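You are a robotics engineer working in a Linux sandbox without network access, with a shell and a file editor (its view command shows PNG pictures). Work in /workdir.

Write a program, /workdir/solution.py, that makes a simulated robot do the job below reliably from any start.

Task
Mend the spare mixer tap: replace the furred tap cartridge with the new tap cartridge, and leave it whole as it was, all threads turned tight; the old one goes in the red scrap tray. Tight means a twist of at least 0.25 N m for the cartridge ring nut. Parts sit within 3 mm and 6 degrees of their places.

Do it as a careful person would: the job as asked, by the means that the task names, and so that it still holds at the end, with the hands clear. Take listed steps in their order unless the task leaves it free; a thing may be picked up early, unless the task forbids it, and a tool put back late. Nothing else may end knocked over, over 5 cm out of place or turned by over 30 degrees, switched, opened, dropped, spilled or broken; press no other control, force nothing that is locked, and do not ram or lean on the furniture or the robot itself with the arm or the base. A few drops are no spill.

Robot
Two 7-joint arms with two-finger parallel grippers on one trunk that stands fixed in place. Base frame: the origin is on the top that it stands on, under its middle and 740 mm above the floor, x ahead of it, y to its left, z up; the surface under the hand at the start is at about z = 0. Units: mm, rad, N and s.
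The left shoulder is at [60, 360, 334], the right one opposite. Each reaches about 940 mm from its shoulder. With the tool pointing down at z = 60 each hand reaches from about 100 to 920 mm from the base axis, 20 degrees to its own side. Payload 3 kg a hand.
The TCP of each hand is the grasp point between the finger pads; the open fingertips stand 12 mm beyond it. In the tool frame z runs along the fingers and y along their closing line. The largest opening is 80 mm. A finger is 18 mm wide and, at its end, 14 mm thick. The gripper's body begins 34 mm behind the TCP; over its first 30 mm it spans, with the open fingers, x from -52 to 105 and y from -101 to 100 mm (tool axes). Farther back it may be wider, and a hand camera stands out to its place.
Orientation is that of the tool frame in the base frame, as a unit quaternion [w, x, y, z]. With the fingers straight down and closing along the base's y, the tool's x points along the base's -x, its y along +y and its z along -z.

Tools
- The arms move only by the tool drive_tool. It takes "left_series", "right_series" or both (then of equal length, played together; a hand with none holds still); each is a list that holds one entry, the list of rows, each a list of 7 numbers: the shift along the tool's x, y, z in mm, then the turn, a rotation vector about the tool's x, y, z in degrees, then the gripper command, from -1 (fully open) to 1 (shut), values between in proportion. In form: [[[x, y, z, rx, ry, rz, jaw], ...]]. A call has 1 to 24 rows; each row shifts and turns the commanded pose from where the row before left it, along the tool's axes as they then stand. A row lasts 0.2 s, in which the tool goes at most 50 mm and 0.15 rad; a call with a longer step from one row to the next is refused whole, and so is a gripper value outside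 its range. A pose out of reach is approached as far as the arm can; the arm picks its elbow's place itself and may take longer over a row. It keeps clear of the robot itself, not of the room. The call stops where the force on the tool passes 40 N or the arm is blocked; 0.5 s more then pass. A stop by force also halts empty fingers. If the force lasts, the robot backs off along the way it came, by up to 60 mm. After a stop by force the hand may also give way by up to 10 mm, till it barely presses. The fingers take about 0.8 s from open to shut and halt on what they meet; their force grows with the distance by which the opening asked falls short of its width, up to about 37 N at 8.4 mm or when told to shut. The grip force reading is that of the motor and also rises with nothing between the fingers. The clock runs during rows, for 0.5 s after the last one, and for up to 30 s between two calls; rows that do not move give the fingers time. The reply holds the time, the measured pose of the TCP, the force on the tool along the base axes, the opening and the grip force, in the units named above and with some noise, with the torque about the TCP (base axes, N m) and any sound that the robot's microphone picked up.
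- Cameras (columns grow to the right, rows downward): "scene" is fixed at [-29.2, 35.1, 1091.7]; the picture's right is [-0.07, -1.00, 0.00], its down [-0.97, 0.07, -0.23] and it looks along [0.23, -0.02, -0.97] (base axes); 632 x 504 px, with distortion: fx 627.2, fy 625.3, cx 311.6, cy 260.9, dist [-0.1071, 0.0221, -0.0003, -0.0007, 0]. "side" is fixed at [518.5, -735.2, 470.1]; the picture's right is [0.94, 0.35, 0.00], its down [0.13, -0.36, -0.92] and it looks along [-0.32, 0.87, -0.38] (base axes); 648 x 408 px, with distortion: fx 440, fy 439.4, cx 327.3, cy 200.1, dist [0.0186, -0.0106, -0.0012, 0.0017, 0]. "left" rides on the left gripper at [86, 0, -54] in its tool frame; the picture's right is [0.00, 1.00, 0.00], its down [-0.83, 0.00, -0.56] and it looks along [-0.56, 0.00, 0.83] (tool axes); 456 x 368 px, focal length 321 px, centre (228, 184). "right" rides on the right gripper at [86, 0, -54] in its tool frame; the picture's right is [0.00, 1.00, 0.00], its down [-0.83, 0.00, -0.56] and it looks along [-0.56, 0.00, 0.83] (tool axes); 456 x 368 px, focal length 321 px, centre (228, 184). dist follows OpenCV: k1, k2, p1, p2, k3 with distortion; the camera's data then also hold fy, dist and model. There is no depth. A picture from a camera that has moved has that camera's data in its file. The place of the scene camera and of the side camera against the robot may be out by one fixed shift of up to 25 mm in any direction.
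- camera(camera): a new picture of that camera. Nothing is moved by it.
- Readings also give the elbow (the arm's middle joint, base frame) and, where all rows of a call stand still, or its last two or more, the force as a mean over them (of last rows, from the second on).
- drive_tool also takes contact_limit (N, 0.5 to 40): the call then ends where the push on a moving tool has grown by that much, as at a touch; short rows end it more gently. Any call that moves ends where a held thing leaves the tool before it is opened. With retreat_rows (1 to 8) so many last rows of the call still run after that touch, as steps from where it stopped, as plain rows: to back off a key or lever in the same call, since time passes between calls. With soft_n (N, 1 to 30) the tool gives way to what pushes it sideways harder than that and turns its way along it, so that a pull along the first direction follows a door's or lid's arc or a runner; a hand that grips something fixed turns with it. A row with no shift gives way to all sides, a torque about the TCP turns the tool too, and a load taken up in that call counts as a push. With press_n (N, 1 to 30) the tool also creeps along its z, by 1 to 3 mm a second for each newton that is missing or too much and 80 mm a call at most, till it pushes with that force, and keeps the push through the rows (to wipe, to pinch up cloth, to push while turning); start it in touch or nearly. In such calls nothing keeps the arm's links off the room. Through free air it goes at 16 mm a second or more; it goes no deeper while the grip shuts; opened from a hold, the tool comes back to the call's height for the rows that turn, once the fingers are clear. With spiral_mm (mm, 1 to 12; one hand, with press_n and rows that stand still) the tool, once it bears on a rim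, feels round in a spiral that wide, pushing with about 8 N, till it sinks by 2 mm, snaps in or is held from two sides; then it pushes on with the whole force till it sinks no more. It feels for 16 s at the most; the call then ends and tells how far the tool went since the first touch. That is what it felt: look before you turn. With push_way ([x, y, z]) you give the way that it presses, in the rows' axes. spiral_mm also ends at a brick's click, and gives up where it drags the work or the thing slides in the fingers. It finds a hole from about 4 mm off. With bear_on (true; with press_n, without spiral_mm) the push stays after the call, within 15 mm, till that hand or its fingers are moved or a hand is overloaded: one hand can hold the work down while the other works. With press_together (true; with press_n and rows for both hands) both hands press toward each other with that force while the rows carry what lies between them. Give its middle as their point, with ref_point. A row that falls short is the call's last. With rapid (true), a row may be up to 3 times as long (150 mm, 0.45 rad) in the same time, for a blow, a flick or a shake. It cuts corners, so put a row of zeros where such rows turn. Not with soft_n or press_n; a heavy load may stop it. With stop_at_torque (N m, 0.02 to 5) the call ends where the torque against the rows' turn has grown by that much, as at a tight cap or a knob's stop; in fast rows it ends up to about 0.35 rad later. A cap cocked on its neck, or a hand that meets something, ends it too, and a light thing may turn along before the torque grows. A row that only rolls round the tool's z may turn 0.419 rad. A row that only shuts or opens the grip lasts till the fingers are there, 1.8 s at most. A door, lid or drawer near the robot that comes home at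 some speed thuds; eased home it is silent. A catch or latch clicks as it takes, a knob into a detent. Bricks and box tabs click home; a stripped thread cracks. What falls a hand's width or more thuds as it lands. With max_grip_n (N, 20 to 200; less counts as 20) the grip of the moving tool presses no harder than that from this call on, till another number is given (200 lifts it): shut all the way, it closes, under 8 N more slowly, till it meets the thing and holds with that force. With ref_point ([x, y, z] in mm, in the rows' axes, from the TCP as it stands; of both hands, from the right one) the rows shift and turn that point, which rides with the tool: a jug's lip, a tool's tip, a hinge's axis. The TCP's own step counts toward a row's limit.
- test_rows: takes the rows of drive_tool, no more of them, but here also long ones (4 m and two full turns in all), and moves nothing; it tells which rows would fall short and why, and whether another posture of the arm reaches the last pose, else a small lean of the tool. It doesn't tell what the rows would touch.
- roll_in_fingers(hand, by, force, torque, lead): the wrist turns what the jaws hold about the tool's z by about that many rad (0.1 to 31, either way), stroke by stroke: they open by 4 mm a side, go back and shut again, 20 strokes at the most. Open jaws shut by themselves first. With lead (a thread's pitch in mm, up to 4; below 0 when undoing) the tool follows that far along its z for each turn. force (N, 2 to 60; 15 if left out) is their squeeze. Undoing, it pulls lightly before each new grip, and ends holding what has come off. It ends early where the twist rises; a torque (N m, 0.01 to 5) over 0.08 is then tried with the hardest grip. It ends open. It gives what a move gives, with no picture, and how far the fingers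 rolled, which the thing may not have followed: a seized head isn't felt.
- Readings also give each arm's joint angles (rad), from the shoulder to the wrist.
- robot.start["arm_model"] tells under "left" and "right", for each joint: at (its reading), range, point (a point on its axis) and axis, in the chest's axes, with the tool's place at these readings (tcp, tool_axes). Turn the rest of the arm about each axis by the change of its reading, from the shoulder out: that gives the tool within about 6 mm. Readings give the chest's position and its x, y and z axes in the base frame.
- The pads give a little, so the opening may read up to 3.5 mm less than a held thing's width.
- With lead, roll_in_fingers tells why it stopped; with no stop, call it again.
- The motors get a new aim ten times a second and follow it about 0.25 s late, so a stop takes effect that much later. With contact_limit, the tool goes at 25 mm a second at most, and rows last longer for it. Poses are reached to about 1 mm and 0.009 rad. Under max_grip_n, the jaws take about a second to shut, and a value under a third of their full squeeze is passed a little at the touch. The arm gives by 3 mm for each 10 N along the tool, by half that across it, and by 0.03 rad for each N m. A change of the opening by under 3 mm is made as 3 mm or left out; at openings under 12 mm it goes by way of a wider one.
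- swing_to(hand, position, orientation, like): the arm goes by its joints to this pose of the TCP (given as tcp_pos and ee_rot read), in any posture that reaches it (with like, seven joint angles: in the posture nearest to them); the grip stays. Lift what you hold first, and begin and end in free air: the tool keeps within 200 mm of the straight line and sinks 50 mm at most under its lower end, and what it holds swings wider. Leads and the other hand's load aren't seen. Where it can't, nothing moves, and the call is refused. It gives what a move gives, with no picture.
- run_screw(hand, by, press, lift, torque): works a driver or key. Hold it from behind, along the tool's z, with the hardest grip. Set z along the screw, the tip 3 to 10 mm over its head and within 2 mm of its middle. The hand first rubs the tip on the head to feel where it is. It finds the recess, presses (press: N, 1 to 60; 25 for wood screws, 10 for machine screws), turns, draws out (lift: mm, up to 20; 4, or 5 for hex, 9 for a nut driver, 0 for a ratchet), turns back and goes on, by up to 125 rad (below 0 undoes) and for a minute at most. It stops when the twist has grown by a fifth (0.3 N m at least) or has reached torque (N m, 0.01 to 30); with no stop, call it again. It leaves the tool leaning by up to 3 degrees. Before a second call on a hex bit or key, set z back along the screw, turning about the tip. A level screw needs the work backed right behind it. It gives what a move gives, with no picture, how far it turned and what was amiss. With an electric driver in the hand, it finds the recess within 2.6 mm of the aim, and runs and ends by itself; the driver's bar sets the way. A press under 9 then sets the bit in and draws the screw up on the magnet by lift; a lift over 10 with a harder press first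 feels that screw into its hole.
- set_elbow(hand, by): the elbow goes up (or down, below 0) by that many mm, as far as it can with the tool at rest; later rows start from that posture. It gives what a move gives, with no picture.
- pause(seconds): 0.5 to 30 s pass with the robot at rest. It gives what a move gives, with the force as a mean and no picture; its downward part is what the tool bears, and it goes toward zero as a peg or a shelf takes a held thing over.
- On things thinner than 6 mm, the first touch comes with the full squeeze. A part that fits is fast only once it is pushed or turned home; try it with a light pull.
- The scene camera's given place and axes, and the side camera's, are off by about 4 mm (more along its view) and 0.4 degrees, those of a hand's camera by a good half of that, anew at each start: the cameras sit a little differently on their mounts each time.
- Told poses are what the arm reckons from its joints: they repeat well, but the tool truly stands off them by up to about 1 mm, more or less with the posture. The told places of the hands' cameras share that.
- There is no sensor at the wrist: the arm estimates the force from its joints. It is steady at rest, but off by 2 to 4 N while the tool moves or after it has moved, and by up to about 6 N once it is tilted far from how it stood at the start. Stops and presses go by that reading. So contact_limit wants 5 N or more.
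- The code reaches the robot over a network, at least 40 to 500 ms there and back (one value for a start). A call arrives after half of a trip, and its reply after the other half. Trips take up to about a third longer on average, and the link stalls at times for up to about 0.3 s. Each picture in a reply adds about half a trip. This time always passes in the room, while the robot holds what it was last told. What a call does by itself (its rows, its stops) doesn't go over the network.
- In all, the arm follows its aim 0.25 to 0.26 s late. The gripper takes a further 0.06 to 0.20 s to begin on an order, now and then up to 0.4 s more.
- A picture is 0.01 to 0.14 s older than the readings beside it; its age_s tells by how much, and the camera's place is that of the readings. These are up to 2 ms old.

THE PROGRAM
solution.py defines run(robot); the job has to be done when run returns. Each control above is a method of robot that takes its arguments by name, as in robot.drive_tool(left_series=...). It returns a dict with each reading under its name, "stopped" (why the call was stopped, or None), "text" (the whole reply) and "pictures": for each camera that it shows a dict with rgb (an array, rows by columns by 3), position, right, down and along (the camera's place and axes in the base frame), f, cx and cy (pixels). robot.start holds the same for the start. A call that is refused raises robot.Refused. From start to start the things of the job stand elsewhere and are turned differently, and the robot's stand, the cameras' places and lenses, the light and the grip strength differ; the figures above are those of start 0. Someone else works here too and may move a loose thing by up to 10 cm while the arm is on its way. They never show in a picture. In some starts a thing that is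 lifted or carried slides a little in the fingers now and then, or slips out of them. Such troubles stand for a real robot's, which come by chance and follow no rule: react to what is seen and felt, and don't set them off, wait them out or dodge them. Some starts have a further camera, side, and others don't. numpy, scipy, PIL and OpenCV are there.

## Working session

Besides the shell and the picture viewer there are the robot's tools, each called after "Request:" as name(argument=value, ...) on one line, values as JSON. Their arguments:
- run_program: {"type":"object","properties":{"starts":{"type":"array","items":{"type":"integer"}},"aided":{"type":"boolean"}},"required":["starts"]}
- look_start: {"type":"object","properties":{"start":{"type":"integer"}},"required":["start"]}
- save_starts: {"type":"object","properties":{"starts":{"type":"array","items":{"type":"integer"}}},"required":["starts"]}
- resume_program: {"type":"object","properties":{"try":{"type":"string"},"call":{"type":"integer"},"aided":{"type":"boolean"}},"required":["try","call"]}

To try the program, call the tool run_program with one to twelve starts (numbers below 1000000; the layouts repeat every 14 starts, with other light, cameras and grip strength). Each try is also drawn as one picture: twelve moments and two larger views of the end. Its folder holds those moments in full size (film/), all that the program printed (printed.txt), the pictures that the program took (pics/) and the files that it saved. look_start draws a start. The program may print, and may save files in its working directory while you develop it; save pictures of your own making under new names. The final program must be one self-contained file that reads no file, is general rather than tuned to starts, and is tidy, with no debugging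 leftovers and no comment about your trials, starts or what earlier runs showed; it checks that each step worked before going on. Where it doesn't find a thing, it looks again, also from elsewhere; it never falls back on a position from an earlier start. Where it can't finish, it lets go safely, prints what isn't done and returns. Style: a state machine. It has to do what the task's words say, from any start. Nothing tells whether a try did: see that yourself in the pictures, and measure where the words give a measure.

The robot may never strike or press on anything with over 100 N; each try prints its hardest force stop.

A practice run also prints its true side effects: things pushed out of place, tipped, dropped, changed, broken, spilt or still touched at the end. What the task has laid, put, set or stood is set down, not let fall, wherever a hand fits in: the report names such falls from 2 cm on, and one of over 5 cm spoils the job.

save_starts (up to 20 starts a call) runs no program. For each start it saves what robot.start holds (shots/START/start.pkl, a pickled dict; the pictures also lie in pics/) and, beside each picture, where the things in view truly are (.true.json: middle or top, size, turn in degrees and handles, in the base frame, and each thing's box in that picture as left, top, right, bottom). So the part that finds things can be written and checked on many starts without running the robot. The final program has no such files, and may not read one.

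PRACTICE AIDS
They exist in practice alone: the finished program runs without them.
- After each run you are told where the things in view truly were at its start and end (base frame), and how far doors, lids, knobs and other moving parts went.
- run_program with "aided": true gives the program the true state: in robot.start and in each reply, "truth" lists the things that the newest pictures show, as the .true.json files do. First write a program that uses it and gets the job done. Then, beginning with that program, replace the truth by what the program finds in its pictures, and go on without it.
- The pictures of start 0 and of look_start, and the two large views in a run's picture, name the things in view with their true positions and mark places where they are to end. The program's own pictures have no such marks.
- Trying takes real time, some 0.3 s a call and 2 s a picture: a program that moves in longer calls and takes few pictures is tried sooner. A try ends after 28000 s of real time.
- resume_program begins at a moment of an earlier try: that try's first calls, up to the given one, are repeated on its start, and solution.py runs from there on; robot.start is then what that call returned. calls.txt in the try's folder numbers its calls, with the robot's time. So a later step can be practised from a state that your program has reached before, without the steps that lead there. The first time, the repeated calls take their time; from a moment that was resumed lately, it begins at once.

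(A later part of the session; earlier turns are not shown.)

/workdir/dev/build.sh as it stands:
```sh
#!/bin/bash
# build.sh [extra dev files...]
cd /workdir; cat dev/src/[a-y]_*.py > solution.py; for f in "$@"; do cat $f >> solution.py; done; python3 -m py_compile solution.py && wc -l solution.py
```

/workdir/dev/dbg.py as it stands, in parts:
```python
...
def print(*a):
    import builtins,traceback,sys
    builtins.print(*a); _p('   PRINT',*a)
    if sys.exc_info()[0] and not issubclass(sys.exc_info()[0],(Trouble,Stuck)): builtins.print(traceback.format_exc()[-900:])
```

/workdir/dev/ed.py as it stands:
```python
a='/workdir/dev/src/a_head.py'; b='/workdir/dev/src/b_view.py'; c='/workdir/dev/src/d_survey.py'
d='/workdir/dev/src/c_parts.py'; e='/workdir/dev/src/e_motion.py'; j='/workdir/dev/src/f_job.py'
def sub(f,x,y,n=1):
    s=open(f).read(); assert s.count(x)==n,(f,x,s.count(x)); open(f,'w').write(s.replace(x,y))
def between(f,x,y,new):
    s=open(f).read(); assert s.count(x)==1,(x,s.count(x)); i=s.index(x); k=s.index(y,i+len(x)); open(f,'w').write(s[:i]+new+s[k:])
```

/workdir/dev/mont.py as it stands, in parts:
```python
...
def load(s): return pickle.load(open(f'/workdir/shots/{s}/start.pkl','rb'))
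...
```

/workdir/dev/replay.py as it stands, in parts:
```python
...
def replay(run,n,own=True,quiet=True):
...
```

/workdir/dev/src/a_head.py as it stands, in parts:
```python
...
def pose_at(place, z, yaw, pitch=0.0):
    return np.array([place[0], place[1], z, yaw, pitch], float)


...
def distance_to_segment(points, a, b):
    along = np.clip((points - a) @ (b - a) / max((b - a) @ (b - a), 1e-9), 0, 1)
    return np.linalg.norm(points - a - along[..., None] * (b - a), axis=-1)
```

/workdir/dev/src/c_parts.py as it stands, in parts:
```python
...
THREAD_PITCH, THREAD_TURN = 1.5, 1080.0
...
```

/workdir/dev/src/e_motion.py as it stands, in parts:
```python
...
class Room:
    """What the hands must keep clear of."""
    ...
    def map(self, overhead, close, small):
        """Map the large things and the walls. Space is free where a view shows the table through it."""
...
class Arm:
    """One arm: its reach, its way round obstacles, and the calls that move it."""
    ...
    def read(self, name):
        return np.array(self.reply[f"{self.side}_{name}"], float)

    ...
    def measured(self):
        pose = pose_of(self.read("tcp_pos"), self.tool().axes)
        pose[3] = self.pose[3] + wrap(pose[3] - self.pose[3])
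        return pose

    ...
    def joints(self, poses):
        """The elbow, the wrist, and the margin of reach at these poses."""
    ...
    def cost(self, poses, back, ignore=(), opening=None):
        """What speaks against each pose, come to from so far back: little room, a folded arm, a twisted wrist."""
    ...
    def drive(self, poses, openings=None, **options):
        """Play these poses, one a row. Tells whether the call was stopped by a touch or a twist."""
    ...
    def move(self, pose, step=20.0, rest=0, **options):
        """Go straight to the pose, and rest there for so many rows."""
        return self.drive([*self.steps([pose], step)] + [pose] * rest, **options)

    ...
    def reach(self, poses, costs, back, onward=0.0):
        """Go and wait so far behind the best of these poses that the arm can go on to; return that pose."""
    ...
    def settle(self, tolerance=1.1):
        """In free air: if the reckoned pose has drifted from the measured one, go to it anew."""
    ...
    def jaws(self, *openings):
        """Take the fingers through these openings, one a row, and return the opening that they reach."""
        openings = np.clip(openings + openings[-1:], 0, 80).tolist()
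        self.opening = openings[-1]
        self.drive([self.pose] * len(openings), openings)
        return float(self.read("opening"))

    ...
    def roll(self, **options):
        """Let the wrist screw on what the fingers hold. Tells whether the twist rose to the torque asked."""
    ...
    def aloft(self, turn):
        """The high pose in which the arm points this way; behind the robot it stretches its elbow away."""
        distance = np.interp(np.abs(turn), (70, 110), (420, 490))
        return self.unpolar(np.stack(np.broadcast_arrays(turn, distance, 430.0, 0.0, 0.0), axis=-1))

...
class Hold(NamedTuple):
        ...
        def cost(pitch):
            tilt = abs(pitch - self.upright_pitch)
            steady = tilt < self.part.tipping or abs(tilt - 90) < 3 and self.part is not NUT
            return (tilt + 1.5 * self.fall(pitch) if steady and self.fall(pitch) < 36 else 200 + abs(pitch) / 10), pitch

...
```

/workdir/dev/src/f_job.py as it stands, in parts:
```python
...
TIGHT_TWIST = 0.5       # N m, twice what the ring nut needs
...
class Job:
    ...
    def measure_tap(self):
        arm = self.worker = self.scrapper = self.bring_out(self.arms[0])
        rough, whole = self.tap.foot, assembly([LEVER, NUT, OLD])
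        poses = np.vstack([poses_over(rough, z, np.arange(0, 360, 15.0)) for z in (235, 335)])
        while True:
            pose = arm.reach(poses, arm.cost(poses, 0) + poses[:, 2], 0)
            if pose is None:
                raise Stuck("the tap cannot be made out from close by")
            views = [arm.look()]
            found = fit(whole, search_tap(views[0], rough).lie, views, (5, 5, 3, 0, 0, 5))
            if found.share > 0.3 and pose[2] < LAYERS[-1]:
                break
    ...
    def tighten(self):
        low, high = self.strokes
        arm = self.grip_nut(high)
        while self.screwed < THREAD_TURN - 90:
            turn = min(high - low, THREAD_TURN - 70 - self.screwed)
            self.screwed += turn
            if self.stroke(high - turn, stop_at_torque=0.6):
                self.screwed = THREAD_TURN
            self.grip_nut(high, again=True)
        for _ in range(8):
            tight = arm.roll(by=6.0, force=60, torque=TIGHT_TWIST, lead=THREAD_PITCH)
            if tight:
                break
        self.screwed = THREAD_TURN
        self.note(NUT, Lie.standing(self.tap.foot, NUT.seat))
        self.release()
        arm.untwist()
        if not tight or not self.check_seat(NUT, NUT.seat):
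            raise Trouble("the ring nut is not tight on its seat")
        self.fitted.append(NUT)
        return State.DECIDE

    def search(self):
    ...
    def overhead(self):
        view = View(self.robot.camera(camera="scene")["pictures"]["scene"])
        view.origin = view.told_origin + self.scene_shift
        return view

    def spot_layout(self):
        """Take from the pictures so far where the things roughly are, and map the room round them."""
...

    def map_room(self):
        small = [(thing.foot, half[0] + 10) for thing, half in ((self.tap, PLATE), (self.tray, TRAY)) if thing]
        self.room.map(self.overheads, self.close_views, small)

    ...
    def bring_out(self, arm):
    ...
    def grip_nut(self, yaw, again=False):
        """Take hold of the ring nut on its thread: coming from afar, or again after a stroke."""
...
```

```bash
cd /workdir/dev; cat > /tmp/x.py <<'EOF'
from ed import *
sub(j, '''        arm = self.worker = self.scrapper = self.bring_out(self.arms[0])
        rough, whole''', '''        arm = self.worker = self.scrapper = self.bring_out(self.arms[0])
        self.see_past(arm)
        rough, whole''')
sub(j, '''    def map_room(self):
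''', '''    def see_past(self, arm):
        """Take one more picture from above; first the arm moves aside, if it hides the tap's surroundings."""
        poses = arm.aloft(np.sign(arm.shoulder[1]) * np.arange(30.0, -70, -10))
        forearm = np.linspace(*arm.joints(poses)[:2], 8)
        gaps = distance_to_segment(forearm, self.tap.foot, self.overheads[0].origin).min(axis=0)
        if gaps[0] < 150:
            arm.reach(poses, arm.cost(poses, 0) - gaps, 0)
        self.overheads.append(self.overhead())
        self.spot_layout()

    def map_room(self):
''')
EOF
PYTHONPATH=. python3 /tmp/x.py && ./build.sh dev/log.py dev/dbg.py; cd /workdir/runs; grep -n -B4 -A5 "passed" 091_start319/dbg.txt | cut -c1-190
```

```text
2097 solution.py
290-  287 drive l t431 [354.1 339.   97.1] -39.2 0.0 F[ 1.   0.9 -1.4] Mz-0.06 o49.4 g26 q3 0.9  
291-  288 drive l t433 [353.9 339.3  98.2] -39.0 -0.0 F[-1.   1.1 -1.5] Mz-0.08 o66.4 g0 q3 0.9  
292-  289 drive l t434 [353.9 339.3  97.6] 11.3 0.0 F[-0.7  0.9 -0.8] Mz-0.04 o66.4 g0 q3 1.1  
293-  290 drive l t437 [353.8 339.6  97.6] 11.0 0.0 F[-0.3  0.5 -0.4] Mz-0.07 o48.8 g42 q3 1.1  
294:  291 roll_ l t451 [354.7 339.4  97.7] -68.1 -0.3 F[ 2.9  1.9 -2.9] Mz-0.08 o74.1 g0 q3 0.8 the force on the tool passed its limit at 62 N (the readings ['stops so far: 1, the hardest at
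295-    291 roll False  
296:  292 roll_ l t455 [354.3 339.   97.7] -71.2 -0.4 F[ 0.5  3.2 -2.6] Mz-0.09 o64.2 g0 q3 0.7 the force on the tool passed its limit at 44 N (the readings ['stops so far: 2, the hardest at
297-    292 roll False  
298-  293 roll_ l t467 [353.8 339.   97.5] -72.8 -0.3 F[-2.5  0.  -0.7] Mz-0.06 o73.7 g0 q3 0.7 the twist at the wrist rose to the torque asked for ['stops so far: 2, the hardest at 62 N', '
299-    293 roll True  
300-  294 drive l t469 [353.8 339.   97.4] -72.8 -0.3 F[-3.1 -0.4 -1.2] Mz-0.05 o79.6 g0 q3 0.7  ['stops so far: 2, the hardest at 62 N']
301-  295 drive l t470 [353.7 337.9 132.3] -72.8 -0.2 F[-0.1  1.  -1.4] Mz-0.1 o79.6 g0 q3 0.7  ['stops so far: 2, the hardest at 62 N']
```

Request:
run_program(starts=[323,141,53])

```text
start 323: the program ran to its end; ended at 594 s after 401 calls; force stops 0; side effects: none; picture: runs/092_start323/film.png
truly, at the start (base frame, mm): new tap cartridge middle [250.0, 476.0, 34.0], turned -90.0 degrees; cartridge ring nut middle [354.0, 339.0, 96.0], turned 135.0 degrees; mixer lever middle [377.0, 363.0, 129.0], turned 135.0 degrees; scrap dish top [162.0, 190.0, 4.0], turned 37.0 degrees; leaflet middle [380.0, 26.0, 133.0], turned -134.0 degrees
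truly, at the end (base frame, mm): new tap cartridge middle [354.0, 339.0, 95.0], turned -120.0 degrees; cartridge ring nut middle [354.0, 339.0, 96.0], turned -153.0 degrees; mixer lever middle [377.0, 364.0, 129.0], turned 136.0 degrees; furred tap cartridge middle [166.0, 201.0, 38.0], turned 47.0 degrees; scrap dish top [162.0, 190.0, 4.0], turned 37.0 degrees; third socket switch middle [356.0, -434.0, 287.0], turned to -7.0 degrees (shut -7.0, open 7.0); leaflet middle [380.0, 26.0, 133.0], turned -134.0 degrees
truly, parts that move: third socket switch turns from -7 (shut) to 7 (open) degrees: -7 at the start, -7 to -7 on the way, -7 at the end; hobby tool box lid turns from 0 (shut) to 105 (open) degrees: -0 at the start, -0 to -0 on the way, -0 at the end
Looking for the ring nut.
The tap has its new cartridge, and the old one is in the scrap tray.

start 141: the program ran to its end; ended at 644 s after 371 calls; force stops 0; side effects: none; picture: runs/092_start141/film.png
truly, at the start (base frame, mm): new tap cartridge middle [250.0, 476.0, 34.0], turned -90.0 degrees; cartridge ring nut middle [354.0, 339.0, 96.0], turned 135.0 degrees; mixer lever middle [377.0, 363.0, 129.0], turned 135.0 degrees; scrap dish top [162.0, 190.0, 4.0], turned 37.0 degrees; leaflet middle [380.0, 26.0, 133.0], turned -134.0 degrees
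truly, at the end (base frame, mm): new tap cartridge middle [354.0, 340.0, 95.0], turned 73.0 degrees; cartridge ring nut middle [354.0, 339.0, 96.0], turned -110.0 degrees; mixer lever middle [378.0, 363.0, 129.0], turned 134.0 degrees; furred tap cartridge middle [167.0, 208.0, 38.0], turned 38.0 degrees; scrap dish top [162.0, 190.0, 4.0], turned 37.0 degrees; third socket switch middle [356.0, -434.0, 287.0], turned to -7.0 degrees (shut -7.0, open 7.0); fourth socket switch middle [335.0, -455.0, 287.0], turned to 7.0 degrees (shut -7.0, open 7.0); leaflet middle [380.0, 26.0, 133.0], turned -134.0 degrees
truly, parts that move: third socket switch turns from -7 (shut) to 7 (open) degrees: -7 at the start, -7 to -7 on the way, -7 at the end; fourth socket switch turns from -7 (shut) to 7 (open) degrees: 7 at the start, 7 to 7 on the way, 7 at the end
Looking for the new cartridge.
The tap has its new cartridge, and the old one is in the scrap tray.

start 53: the program ran to its end; ended at 495 s after 341 calls; force stops 0; side effects: none; picture: runs/092_start53/film.png
truly, at the start (base frame, mm): new tap cartridge middle [280.0, 215.0, 34.0], turned -126.0 degrees; cartridge ring nut middle [354.0, 339.0, 96.0], turned 135.0 degrees; mixer lever middle [377.0, 363.0, 129.0], turned 135.0 degrees; scrap dish top [158.0, 157.0, 4.0], turned -112.0 degrees; leaflet middle [417.0, 32.0, 133.0], turned -151.0 degrees; hobby tool box lid middle [901.0, 287.0, 167.0], turned to -0.0 degrees (shut 0.0, open 105.0)
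truly, at the end (base frame, mm): new tap cartridge middle [354.0, 340.0, 95.0], turned -80.0 degrees; cartridge ring nut middle [354.0, 339.0, 96.0], turned -101.0 degrees; mixer lever middle [377.0, 364.0, 129.0], turned 136.0 degrees; furred tap cartridge middle [158.0, 164.0, 38.0], turned 73.0 degrees; scrap dish top [158.0, 157.0, 4.0], turned -112.0 degrees; leaflet middle [417.0, 32.0, 133.0], turned -151.0 degrees; third socket switch middle [356.0, -434.0, 287.0], turned to -7.0 degrees (shut -7.0, open 7.0); fourth socket switch middle [335.0, -455.0, 287.0], turned to 7.0 degrees (shut -7.0, open 7.0)
truly, parts that move: hobby tool box lid turns from 0 (shut) to 105 (open) degrees: -0 at the start, -0 to -0 on the way, -0 at the end; third socket switch turns from -7 (shut) to 7 (open) degrees: -7 at the start, -7 to -7 on the way, -7 at the end; fourth socket switch turns from -7 (shut) to 7 (open) degrees: 7 at the start, 7 to 7 on the way, 7 at the end
The tap has its new cartridge, and the old one is in the scrap tray.
```

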